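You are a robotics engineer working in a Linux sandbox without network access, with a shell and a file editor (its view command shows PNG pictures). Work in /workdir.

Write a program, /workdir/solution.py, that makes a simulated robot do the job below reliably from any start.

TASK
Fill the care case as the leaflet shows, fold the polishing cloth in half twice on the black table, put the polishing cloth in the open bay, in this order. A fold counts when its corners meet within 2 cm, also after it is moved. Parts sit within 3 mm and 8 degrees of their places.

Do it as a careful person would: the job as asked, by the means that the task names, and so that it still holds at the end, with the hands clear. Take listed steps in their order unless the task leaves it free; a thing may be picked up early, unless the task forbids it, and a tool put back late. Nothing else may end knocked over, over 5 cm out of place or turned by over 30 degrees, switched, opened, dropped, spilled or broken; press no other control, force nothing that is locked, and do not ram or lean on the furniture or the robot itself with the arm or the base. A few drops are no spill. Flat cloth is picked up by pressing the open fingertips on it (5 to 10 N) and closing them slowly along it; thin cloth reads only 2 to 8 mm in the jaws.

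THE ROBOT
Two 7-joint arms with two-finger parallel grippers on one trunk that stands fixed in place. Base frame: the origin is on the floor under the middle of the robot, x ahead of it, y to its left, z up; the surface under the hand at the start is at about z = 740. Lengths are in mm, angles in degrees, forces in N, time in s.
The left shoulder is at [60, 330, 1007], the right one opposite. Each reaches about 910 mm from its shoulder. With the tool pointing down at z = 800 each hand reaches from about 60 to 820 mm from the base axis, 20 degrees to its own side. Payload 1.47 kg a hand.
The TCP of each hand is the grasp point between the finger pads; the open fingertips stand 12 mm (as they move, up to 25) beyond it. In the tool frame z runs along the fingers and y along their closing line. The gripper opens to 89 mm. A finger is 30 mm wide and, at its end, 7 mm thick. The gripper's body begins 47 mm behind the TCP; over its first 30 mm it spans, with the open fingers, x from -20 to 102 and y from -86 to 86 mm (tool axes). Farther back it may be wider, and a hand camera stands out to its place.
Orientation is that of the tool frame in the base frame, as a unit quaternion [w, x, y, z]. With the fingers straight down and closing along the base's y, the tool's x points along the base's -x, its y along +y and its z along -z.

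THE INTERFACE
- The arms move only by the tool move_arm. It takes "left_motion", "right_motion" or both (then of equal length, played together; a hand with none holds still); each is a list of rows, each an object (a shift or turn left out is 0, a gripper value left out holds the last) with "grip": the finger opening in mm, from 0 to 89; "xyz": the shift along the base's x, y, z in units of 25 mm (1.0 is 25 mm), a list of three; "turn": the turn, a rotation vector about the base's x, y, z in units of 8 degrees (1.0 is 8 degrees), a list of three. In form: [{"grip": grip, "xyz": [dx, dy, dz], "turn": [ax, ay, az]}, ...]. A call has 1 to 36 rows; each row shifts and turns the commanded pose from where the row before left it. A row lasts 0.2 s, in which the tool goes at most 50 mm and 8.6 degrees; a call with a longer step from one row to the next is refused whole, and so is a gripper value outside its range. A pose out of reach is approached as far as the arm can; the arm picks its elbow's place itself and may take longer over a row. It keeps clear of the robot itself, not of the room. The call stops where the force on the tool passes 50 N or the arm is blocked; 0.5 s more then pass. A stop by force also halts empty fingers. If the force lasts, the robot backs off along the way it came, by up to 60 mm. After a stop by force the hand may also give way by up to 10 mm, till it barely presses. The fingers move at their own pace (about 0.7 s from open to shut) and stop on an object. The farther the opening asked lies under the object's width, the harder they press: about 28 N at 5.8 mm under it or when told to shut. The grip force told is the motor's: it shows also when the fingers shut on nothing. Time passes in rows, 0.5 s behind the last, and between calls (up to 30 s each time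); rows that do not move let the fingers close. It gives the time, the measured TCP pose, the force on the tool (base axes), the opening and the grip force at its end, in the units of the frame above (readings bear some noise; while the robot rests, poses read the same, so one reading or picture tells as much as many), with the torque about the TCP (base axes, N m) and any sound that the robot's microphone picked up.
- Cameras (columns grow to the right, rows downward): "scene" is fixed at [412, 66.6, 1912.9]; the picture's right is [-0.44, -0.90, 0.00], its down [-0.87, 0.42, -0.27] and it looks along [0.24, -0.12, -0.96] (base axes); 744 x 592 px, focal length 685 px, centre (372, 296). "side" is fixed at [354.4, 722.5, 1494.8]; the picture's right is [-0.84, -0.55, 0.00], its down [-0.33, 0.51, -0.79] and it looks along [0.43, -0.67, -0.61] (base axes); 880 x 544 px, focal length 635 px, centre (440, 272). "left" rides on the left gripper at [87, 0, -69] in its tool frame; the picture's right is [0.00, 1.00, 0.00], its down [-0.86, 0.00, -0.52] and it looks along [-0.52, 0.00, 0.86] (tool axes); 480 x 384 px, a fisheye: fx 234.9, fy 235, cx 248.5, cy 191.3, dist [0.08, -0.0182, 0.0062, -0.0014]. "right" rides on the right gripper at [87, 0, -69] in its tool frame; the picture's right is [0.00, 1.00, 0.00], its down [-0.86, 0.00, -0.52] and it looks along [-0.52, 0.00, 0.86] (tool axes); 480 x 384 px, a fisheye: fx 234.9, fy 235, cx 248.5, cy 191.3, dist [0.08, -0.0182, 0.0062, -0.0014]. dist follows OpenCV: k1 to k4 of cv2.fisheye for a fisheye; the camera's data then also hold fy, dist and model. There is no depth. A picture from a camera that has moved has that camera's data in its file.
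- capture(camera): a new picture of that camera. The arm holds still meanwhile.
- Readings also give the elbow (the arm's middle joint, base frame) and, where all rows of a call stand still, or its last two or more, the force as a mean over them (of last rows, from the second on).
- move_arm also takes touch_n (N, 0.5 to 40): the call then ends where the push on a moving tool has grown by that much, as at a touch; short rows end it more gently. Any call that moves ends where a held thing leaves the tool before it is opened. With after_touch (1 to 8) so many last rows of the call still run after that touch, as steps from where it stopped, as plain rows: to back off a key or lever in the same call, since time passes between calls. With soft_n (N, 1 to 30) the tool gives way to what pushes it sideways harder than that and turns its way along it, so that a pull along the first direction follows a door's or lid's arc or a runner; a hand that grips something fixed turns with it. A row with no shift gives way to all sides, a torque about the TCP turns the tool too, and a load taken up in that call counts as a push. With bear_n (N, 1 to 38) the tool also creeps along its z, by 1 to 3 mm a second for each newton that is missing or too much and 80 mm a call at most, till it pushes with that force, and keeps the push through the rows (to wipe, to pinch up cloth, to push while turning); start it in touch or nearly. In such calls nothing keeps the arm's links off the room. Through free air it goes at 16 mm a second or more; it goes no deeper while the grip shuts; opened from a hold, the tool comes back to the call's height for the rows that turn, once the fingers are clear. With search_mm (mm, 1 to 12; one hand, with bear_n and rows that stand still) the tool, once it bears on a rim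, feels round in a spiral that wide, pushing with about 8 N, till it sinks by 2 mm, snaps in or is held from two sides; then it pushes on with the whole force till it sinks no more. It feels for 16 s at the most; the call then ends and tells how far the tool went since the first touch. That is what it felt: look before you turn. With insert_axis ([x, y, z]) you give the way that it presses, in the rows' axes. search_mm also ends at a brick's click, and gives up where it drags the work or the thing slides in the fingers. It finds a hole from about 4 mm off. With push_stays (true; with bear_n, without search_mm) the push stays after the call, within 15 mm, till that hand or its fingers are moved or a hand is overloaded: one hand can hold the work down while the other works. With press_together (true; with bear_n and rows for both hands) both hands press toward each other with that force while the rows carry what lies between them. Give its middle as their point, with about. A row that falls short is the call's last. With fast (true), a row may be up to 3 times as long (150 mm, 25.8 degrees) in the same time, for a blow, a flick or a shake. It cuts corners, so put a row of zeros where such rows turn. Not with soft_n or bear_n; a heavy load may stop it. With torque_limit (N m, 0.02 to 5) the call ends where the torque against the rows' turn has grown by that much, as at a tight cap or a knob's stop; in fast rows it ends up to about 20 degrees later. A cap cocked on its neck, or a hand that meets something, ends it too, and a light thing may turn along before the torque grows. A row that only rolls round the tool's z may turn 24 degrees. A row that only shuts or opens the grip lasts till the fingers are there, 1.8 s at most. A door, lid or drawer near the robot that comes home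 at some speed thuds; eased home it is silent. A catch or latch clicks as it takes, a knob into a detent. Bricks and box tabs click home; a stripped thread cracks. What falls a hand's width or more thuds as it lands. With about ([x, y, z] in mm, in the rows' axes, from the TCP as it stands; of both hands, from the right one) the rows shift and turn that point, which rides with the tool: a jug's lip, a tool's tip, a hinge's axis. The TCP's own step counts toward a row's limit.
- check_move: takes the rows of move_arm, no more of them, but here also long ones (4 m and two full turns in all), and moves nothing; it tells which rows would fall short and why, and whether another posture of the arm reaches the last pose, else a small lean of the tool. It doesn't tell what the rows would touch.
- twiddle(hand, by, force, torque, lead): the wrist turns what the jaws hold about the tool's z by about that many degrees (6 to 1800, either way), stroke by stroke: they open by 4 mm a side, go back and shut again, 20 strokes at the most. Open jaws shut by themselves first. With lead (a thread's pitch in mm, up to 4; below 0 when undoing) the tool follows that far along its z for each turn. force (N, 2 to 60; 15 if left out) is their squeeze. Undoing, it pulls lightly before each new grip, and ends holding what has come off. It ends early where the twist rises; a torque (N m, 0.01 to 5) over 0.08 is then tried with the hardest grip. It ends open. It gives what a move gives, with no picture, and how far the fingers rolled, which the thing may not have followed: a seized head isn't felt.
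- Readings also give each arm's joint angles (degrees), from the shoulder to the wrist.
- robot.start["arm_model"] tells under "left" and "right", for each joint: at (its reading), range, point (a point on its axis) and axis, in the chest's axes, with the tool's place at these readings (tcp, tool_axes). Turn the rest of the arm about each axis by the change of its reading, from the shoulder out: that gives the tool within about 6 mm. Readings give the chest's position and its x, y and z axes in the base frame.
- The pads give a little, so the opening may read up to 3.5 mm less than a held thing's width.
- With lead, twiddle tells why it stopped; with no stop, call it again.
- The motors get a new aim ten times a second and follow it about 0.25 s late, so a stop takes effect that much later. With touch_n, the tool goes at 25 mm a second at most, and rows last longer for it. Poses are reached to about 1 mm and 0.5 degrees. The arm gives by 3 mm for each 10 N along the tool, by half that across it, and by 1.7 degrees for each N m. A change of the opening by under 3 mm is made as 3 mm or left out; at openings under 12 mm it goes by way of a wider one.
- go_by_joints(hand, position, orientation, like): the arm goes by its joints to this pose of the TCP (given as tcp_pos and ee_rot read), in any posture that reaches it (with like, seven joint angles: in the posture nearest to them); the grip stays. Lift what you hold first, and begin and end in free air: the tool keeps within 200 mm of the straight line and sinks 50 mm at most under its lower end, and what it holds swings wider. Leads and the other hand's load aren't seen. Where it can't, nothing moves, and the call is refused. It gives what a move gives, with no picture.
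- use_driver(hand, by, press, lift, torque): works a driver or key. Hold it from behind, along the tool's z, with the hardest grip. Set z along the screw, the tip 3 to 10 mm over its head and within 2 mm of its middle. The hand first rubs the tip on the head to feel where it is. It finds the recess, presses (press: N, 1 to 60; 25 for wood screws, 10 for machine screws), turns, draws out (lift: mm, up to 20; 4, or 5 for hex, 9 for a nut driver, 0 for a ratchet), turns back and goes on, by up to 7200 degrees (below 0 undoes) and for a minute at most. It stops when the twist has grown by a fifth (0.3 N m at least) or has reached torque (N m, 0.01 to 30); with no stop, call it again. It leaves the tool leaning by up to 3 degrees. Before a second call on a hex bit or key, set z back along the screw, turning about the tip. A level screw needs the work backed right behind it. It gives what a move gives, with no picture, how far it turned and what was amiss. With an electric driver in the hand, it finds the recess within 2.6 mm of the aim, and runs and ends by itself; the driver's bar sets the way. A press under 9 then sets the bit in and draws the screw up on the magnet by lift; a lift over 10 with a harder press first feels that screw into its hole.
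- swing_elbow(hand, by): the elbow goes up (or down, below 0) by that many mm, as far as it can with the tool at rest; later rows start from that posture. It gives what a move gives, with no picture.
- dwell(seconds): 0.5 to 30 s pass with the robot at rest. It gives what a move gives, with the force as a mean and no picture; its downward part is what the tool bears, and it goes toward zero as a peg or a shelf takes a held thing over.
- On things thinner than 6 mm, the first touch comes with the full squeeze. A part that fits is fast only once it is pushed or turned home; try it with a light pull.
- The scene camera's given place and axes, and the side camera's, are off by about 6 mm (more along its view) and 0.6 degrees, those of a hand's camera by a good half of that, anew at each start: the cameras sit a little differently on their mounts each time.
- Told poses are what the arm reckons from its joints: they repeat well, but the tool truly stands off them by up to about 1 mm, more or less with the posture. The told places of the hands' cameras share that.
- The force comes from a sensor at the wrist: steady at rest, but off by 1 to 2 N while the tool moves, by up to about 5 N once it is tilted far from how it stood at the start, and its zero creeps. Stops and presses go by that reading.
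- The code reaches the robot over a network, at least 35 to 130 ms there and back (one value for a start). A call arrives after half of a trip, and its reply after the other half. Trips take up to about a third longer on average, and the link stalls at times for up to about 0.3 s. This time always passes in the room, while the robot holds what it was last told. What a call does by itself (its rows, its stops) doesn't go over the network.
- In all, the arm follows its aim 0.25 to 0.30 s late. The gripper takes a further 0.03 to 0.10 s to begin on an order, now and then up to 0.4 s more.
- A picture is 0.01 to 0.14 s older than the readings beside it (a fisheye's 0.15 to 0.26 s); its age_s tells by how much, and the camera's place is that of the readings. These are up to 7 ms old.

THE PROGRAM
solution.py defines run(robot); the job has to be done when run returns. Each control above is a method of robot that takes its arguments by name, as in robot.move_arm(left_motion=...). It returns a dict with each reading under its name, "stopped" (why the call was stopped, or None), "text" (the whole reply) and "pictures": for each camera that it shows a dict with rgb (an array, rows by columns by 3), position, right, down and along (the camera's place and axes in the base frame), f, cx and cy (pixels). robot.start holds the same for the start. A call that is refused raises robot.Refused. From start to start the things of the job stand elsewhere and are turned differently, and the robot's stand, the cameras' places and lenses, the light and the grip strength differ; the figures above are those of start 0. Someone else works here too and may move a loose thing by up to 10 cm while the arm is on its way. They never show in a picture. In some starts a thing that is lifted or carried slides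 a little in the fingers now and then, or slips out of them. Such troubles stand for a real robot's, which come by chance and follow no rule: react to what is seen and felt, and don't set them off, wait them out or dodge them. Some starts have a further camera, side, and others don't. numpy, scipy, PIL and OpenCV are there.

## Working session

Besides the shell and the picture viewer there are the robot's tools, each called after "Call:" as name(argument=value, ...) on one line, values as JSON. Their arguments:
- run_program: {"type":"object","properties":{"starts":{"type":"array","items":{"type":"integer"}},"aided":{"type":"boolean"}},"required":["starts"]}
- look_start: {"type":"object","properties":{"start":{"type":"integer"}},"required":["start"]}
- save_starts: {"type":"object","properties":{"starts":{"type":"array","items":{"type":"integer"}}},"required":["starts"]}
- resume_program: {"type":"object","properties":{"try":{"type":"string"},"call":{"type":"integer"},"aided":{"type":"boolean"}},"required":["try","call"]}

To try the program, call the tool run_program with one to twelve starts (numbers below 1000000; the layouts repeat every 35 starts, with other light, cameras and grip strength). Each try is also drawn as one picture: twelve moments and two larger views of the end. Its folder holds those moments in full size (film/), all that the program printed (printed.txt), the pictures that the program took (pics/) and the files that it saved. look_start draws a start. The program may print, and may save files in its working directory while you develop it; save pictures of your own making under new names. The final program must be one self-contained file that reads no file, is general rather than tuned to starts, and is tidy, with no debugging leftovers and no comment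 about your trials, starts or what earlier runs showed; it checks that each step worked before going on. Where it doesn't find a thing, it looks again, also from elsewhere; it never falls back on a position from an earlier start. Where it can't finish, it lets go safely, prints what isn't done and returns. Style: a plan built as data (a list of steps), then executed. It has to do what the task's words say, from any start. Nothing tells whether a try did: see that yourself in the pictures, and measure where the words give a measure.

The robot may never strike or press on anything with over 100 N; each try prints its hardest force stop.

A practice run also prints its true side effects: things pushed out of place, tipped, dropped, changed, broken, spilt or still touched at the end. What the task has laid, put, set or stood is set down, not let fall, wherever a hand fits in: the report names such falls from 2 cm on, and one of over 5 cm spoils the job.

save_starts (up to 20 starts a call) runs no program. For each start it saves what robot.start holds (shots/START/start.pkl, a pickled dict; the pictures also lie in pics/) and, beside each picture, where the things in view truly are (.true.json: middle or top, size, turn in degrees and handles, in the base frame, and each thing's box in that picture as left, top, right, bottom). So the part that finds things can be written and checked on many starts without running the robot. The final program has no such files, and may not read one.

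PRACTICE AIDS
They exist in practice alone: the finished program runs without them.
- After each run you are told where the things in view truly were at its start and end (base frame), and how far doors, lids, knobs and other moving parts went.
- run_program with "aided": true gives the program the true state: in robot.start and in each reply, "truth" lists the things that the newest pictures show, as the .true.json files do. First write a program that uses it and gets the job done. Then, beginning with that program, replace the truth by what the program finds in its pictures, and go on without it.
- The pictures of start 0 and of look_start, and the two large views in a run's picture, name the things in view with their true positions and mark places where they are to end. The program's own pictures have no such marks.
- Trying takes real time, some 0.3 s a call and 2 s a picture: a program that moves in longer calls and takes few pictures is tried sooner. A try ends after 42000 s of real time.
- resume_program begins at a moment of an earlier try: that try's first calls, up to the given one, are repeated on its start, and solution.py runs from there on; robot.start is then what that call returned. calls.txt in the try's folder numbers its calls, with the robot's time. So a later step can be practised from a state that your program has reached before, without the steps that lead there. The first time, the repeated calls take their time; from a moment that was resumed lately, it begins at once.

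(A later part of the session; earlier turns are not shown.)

```bash
cd /workdir; cat exp/lib.py exp/p1.py tools/mock.py tools/t_kit.py tools/t_sp.py tools/sum.sh
```

```text
import time, sys, os, pickle, traceback, json
LOG=open('log.txt','w'); T0=time.time()
START=int(os.getcwd().split('start')[-1].split('_')[0]) if 'start' in os.getcwd() else 0
def log(*a): print(*a,file=LOG,flush=True)
def r0(a,n=0): return np.round(np.asarray(a,float),n).astype(int if n==0 else float).tolist()
_Body=Body
class Body(_Body):
    k=0
    def T(s,name): return [t for t in s.truth if t['name']==name][0]
    def __init__(s,robot):
        if 'arm_model' not in robot.start:
            robot.start['arm_model']={h:{'point':[np.array([60.,SIDE[h]*330,0])]} for h in HANDS}
        super().__init__(robot); s.truth=robot.start.get('truth',[]); s.verbose=True
    def note(s,r):
        if 'truth' in r: s.truth=list({t['name']:t for t in s.truth+r['truth']}.values())
    def corners(s): return np.array(s.T('polishing cloth')['own_corners'])
    def cl(s):
        try: t=s.T('polishing cloth'); return f"{r0(t['own_corners'])} {t['lies_open']}"
        except Exception: return ''
    def send(s,rows,**kw):
        st=super().send(rows,**kw); n=s.now; s.note(n)
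        extra=[l for l in n['text'].split('\n') if not l.startswith(('left_','right_','time','chest')) and 'allow a turn' not in l]
        who=[f.name for f in traceback.extract_stack()[:-1] if f.name not in('move','set_grip','_play','<genexpr>','g','press','rub','carry_both')][-1]
        log(f"  [{n['time']:.1f} r{time.time()-T0:.0f}] {who}",*[f"{h[0]} {r0(n[h+'_tcp_pos'],1)} y{s.measured(h).yaw:.0f} l{norm(s.measured(h).lean):.0f} F{n[h+'_force']} g{n[h+'_finger_gap']} J{r0(n[h+'_joint angles'])}".replace(', ',',') for h in rows],' '.join(extra)[:170],s.cl() if s.verbose else '')
        return st
    def look(s,camera,tag=''):
        r=s.robot.capture(camera=camera); s.note(r); s.k+=1
        p=r['pictures'][camera]
        tag=tag or [f.name for f in traceback.extract_stack()[:-1] if f.name not in('look_from','g')][-1]
        os.makedirs('obs',exist_ok=True)
        pickle.dump(dict(pic={k:v for k,v in p.items() if k!='rgb'},file=sorted(f for f in os.listdir('pics') if f.endswith(camera+'.png'))[-1],cam=camera,tag=tag,truth=s.truth,now={k:v for k,v in s.now.items() if k not in('pictures','truth','text','arm_model')},mount=s.mount.get(camera)),open(f'obs/{s.k:03d}.pkl','wb'))
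        log(f'  pic {s.k} {camera} {tag}')
        v=View(p)
        return v.remounted(s.mount[camera]) if camera in HANDS else v
def yaw_for(B,h,xy,close_dir,prefer=None):
    if prefer is None: prefer=B.outward(h,xy)
    return prefer+wrap(bearing(close_dir)+90-prefer,180)
def home(h): return Pose(np.array([400.,SIDE[h]*450,960.]),SIDE[h]*20)
SIZES={'groove wash bottle':(34,98),'stylus drops vial':(22,60),'bubble level':(42,32),'singles adapter':(38,38),'tip putty pot':(28,40),'groove brush':(26,38)}
def clear_parts(B,ylim=400):
    tb=B.T('black table')['top']; h='left'; lim=ylim
    spots=[np.array([tb[0]-325+k*70,tb[1]+y]) for y in (600,520) for k in range(4)]
    for n,(d,ht) in list(SIZES.items())*2:
        try: t=B.T(n)
        except IndexError: continue
        if t['centre'][1]>lim or t['centre'][2]<740: continue
        if t.get('tilt',0)>20: ht=30
        yaw=yaw_for(B,h,t['centre'],across(heading(t['yaw']))) if 'brush' in n else B.outward(h,t['centre'])
        g=B.reaching(h,at(t['centre'],740+max(ht-45,8)),yaw,d)
        try:
            B.move({h:[B.reaching(h,g.tip()+[0,0,110],yaw),g]},speed=240,grip=d+25); B.set_grip(h,[d-6])
            free=[p for p in spots if all(norm(p-u['centre'][:2])>62 for u in B.truth if u['name'] in SIZES)]
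            q=replace(g,pos=at(free[0],g.pos[2]+2))
            B.move({h:[B.reaching(h,g.tip()+[0,0,110],yaw),q.at_height(880),q]},speed=240)
        except Trouble as e: log('clear',n,e)
        B.set_grip(h,[d+20]); B.move({h:B.reaching(h,at(B.aim[h].pos,880),B.aim[h].yaw)},speed=240); B.look('scene','cleared')
TN=['groove wash bottle','stylus drops vial','bubble level','singles adapter','tip putty pot','groove brush']
def wrapm(cls,name,after):
    f=getattr(cls,name)
    def g(s,*a,**k):
        r=f(s,*a,**k); after(s,r,*a); return r
    g.__name__=name; setattr(cls,name,g)
_print=print
def log(*a): _print(*a,file=LOG,flush=True)
def print(*a): log('SAYS',*a)
_run=globals().get('run')
def run(robot):
    try: experiment(Body(robot)) if 'experiment' in globals() else _run(robot)
    except Exception: log('ERROR',traceback.format_exc()); _print('ERROR')
def tr(B,part):
    try: return B.T(TN[PARTS.index(part)])
    except IndexError: return None
def err(K,part):
    t=tr(K.body,part); p=K.places.get(part)
    if t is None or p is None: return f'? {t and r0(t["centre"])} {p and r0(p.pos)}'
    return f"err{r0(p.pos-t['centre'],1)} tilt{p.tilt:.0f}/{t.get('tilt')}"+(f" yaw{wrap(bearing(p.rot.apply([1,0,0]))-t['yaw'],180):.1f}" if part.long else '')
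def cerr(W):
    c=W.body.T('care case'); return f"{r0(W.room.case.xy-c['centre'][:2],1)} {r0(wrap(W.room.case.yaw-c['yaw']),1)}"
def after_insert(K,r,t):
    B=K.body; part=t.grip.part; B.look('right','after'); c=B.T('care case'); q=tr(B,part)
    log('INSERTED',part.name,part in K.bench.seated,r0(Frame(np.array(c['centre'][:2]),c['yaw']).to_local(q['centre'])-[*part.pocket,748+part.height/2],1),q.get('tilt'),f"t{B.now['time']:.0f}")
if True:
    wrapm(Bench,'find_case',lambda s,r:(setattr(s.body,'verbose',False),log('CASE',cerr(s),r0(s.body.mount['right'],2),s.room.leaflet and r0([*s.room.leaflet.xy,s.room.leaflet.yaw]))))
    wrapm(Bench,'case_is_in_place',lambda s,r,v:log('RECASE',r,cerr(s)))
    wrapm(Kit,'take_stock',lambda s,r:log('STOCK',[err(s,p) for p in PARTS]))
    wrapm(Kit,'measure',lambda s,r,h,p,*a:log('MEASURE',h,p.name,r,err(s,p)))
    wrapm(Kit,'close_in',lambda s,t,p:log('PLAN',p.name,t.hand,t.grip.pitch,t.grip.by_ends,t.into_case,t.pick.gap,t.put.short))
    wrapm(Kit,'lower',lambda s,r,*a:log('LOWER',round(r,1)))
    wrapm(Body,'feel_in',lambda s,r,*a:log('FEEL',[l for l in s.now['text'].split('\n') if not l.startswith(('left_','right_','time','chest'))]))
    wrapm(Kit,'pressed_home',lambda s,r,*a:log('PRESSED',r))
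    wrapm(Kit,'insert',after_insert)
import sys; sys.path.insert(0,'/workdir/tools')
from common import *
import traceback, json
from scipy.spatial.transform import Rotation as R
A=np.array
class Mock:
    class Refused(Exception): pass
    def __init__(s,S,n):
        s.S=S; s.start=load(n); s.now={k:v for k,v in s.start.items() if k!='pictures'}; s.T=truth(n); s.poly=None; s.bench=None; s.warn={}; s.t=0; s.held=2.5; s.but=()
        s.p={h:A(s.now[h+'_tcp_pos'],float) for h in S.HANDS}; s.r={h:R.from_quat(np.roll(s.now[h+'_ee_rot'],-1)) for h in S.HANDS}; s.yaw=None
    def w(s,what,v):
        who=[f.name for f in traceback.extract_stack() if 'src/' in f.filename and f.name not in('move','_play','send','<genexpr>','carry','carry_both','press','rise','approach','rub','set_grip')][-1:]; who=who[0] if who else 'carry'
        k=(what,who); s.warn[k]=max(s.warn.get(k,-1e9),round(float(v)))
    def move_arm(s,left_motion=None,right_motion=None,**o):
        S=s.S; rows={h:m for h,m in zip(S.HANDS,(left_motion,right_motion)) if m}; n=len(next(iter(rows.values()))); assert 1<=n<=36 and all(len(m)==n for m in rows.values()),n
        stopped=None; B=s.bench.body
        if s.yaw is None: s.yaw={h:B.aim[h].yaw for h in S.HANDS}
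        for i in range(n):
            for h,m in rows.items():
                d=A(m[i].get('xyz',[0,0,0]))*25; t=A(m[i].get('turn',[0,0,0]))*8; k=3 if o.get('fast') else 1
                if np.linalg.norm(d)>50*k or np.linalg.norm(t)>8.6*k: s.w('ROW too long',max(np.linalg.norm(d),np.linalg.norm(t)))
                s.p[h]=s.p[h]+d; s.r[h]=R.from_rotvec(t,degrees=True)*s.r[h]
                if 'grip' in m[i]: assert 0<=m[i]['grip']<=89; s.now[h+"_finger_gap"]=max(m[i]["grip"],s.held*("bear_n" in o and m[0]["grip"]>20))
            P={h:S.Pose.of(s.p[h],s.r[h],s.yaw[h]) for h in S.HANDS}; s.yaw={h:P[h].yaw for h in P}
            for h in rows:
                st=B.stretch(h,P[h]); g=s.now[h+'_finger_gap']
                if st>640 or st<200: s.w(h+' stretch',st)
                if abs(P[h].yaw-B.outward(h,P[h].pos))>170: s.w(h+' roll',abs(P[h].yaw-B.outward(h,P[h].pos)))
                if s.bench.room and s.bench.clearance(P[h],g,s.but)<0: s.w(h+' hits',-s.bench.clearance(P[h],g,s.but)); os.environ.get('V') and print('hit',h,P[h].pos.round(),round(P[h].yaw),P[h].lean.round())
                if P[h].tip(g)[2]<736: s.w(h+' low',740-P[h].tip(g)[2])
            if not B.apart(P,s.now['left_finger_gap']): s.w('close',1); os.environ.get('V') and print('close',[(P[h].pos.round(),round(P[h].yaw),P[h].lean.round()) for h in P])
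            s.t+=.2
            if 'touch_n' in o and s.touch(P): stopped='as much as was asked'; break
        s.t+=.6
        for h in S.HANDS: s.now[h+'_tcp_pos']=s.p[h].tolist(); s.now[h+'_ee_rot']=np.roll(s.r[h].as_quat(),1).tolist()
        return {**s.now,'stopped':stopped,'text':'','time':s.t}
    def go_by_joints(s,**k): raise s.Refused()
    def touch(s,P): return np.linalg.norm(P['left'].tip()-P['right'].tip())>258
    def capture(s,camera):
        p=dict(s.start['pictures'][camera]); S=s.S
        if camera!='scene':
            M=s.r[camera].as_matrix(); p.update(position=s.p[camera]+M@[87,0,-69],right=M@[0,1,0],down=M@[-.857,0,-.515],along=M@[-.515,0,.857])
        v=S.View(p); H,W=v.rgb.shape[:2]; im=np.zeros((H,W,3),np.uint8)+A([54,49,42],np.uint8)
        ring=np.concatenate([np.linspace(a,b,30) for a,b in zip(s.poly,np.roll(s.poly,-1,0))])
        cv2.fillPoly(im,[(v.project(S.at(ring,743))*16).astype(np.int32)],(190,100,45),cv2.LINE_AA,4); p['rgb']=im
        return {'pictures':{camera:p}}
def bench(S,n):
    M=Mock(S,n); W=S.Bench(M); M.bench=W; T=M.T; tb=T['black table']['top']; c=T['care case']
    W.room=None; room=S.find_room(S.View(M.start['pictures']['scene'])); room.near=tb[0]-355; room.case=S.Frame(A(c['centre'][:2]),c['yaw'])
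    L=T['care kit leaflet']; room.leaflet=S.Frame(A(L['centre'][:2])-96.5*S.heading(L['yaw']+90),L['yaw']+90); room.leaflet_half=220
    W.things['case']=S.rim_points(room.case); W.room=room
    return M,W
from mock import *
from pdata import *
import time
S=src()
for n in (map(int,sys.argv[1:]) if sys.argv[1:] else range(35)):
    M,W=bench(S,n); K=S.Kit(W); T=M.T; t0=time.time()
    view=S.View(M.start['pictures']['scene']); o,_=S.find_cloth(view,W.room,752,3.0)
    if o is not None: K.heap=S.heap_points(o)
    for i,p in enumerate(S.PARTS):
        if TN[i] in T: K.note(p,true_place(S,i,T[TN[i]]))
    out=[]
    M.touch=lambda P:False
    for i,p in enumerate(S.PARTS):
        if p not in K.places: out.append('-'); W.seated.append(p); W.note_case(W.room.case); continue
        for k in range(4):
            try:
                t=K.plan(p); h=t.hand; B=W.body
                if h=='right' or not B.apart({'left':K.hover(t),'right':B.aim['right']}): B.park([S.OTHER[h]])
                elif B.aim['right'].pos[1]>-150: B.park(['right'])
                W.fly(h,K.hover(t),89)
                M.but=(p,); sg=B.set_grip; B.set_grip=lambda h,o,**k: sg(h,[t.grip.width-1]); K.take(t); B.set_grip=sg; K.carry(t)
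                out.append(f"{h[0]}{t.grip.pitch}{'E' if t.grip.by_ends else ''}/g{t.pick.gap-t.grip.width:.0f}/s{t.put.short:.0f}/y{t.put.pose.yaw-t.pick.pose.yaw:.0f}")
                if t.into_case:
                    K.lower(h,t.put.pose,34,t.put.short or 0.01); K.release(t); W.seated.append(p); W.note_case(W.room.case); break
                K.set_down(t); out[-1]+='>'
            except S.Trouble as e: out.append(str(e)); break
    print(n,round(W.room.near),' '.join(out),{f'{a}@{b}':v for (a,b),v in M.warn.items() if 'low' not in a},f't{M.t:.0f} cpu{time.time()-t0:.0f}',flush=True)
from pdata import *
import sys,time
S=src()
def room_of(o):
    T=o['T']; tb=T['black table']['top']; room=S.Room(tb[0]-355,tb[1]-645,tb[1]+645); c=T['care case']; room.case=S.Frame(np.array(c['centre'][:2]),c['yaw'])
    L=truth(int(o['run'].split('start')[1])%35).get('care kit leaflet')
    if L: y=S.wrap(L['yaw']+90,180); room.leaflet=S.Frame(np.array(L['centre'][:2])-96.5*S.heading(y),y); room.leaflet_half=220
    return room
if __name__=='__main__':
  out=[]; t0=time.time(); n=0
  S.LEAST_LIKENESS=.15
  for r in runs(18)[int(sys.argv[1])::2]:
    for o in obs(r):
        if o['tag'] not in('measure','views_of_table','overlook') or o['k']>26: continue
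        v=view_of(S,o); room=room_of(o); sight=S.Sight(v); n+=1
        tp={p:true_place(S,i,o['T'][TN[i]]) for i,p in enumerate(S.PARTS) if TN[i] in o['T']}
        known={p:q for p,q in tp.items() if room.case.outside(q.pos,S.CASE_HALF)<0}
        grid=S.Grid([room.near+355,(room.left+room.right)/2],np.array([355.,660.]),4.) if o['cam']=='scene' else S.Grid(v.pos[:2],330.,4.)
        f=S.spot_parts(sight,room,{p:(0.,) for p in S.PARTS if p not in known},known,grid)
        for i,p in enumerate(S.PARTS):
            if p in known or p not in tp: continue
            vis=v.shows(tp[p].to_room(p.skin)).all() and (o['cam']=='scene' or S.norm(tp[p].pos-v.pos)<420)
            e=S.norm(f[p].placement.pos-tp[p].pos) if p in f else np.nan
            e2=S.norm(S.sharpen(sight,p,f[p].placement).pos-tp[p].pos) if p in f and e<10 and vis else np.nan
            out.append((r,o['k'],i,o['cam'],vis,e,e2,f[p].score if p in f else 0,f[p].likeness if p in f else 0,S.norm(tp[p].pos-v.pos)))
  pickle.dump(out,open(f'/tmp/sp{sys.argv[1]}.pkl','wb')); print(n,(time.time()-t0)/n)
#!/bin/bash
# sum.sh RUN [pattern] : capitalised log lines per start
P='^[A-Z]{3}|Trouble|Error|^clear|^  after'; [ -n "$2" ] && P="$2"
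for d in $(ls -d /workdir/runs/$(printf %03d $1)_* | sort -t t -k3 -n); do echo "== ${d##*start}"; grep -hE "$P" $d/log.txt | grep -v "^STRETCH\|^SIDES\|raise" | cut -c1-${W:-130}; done
```

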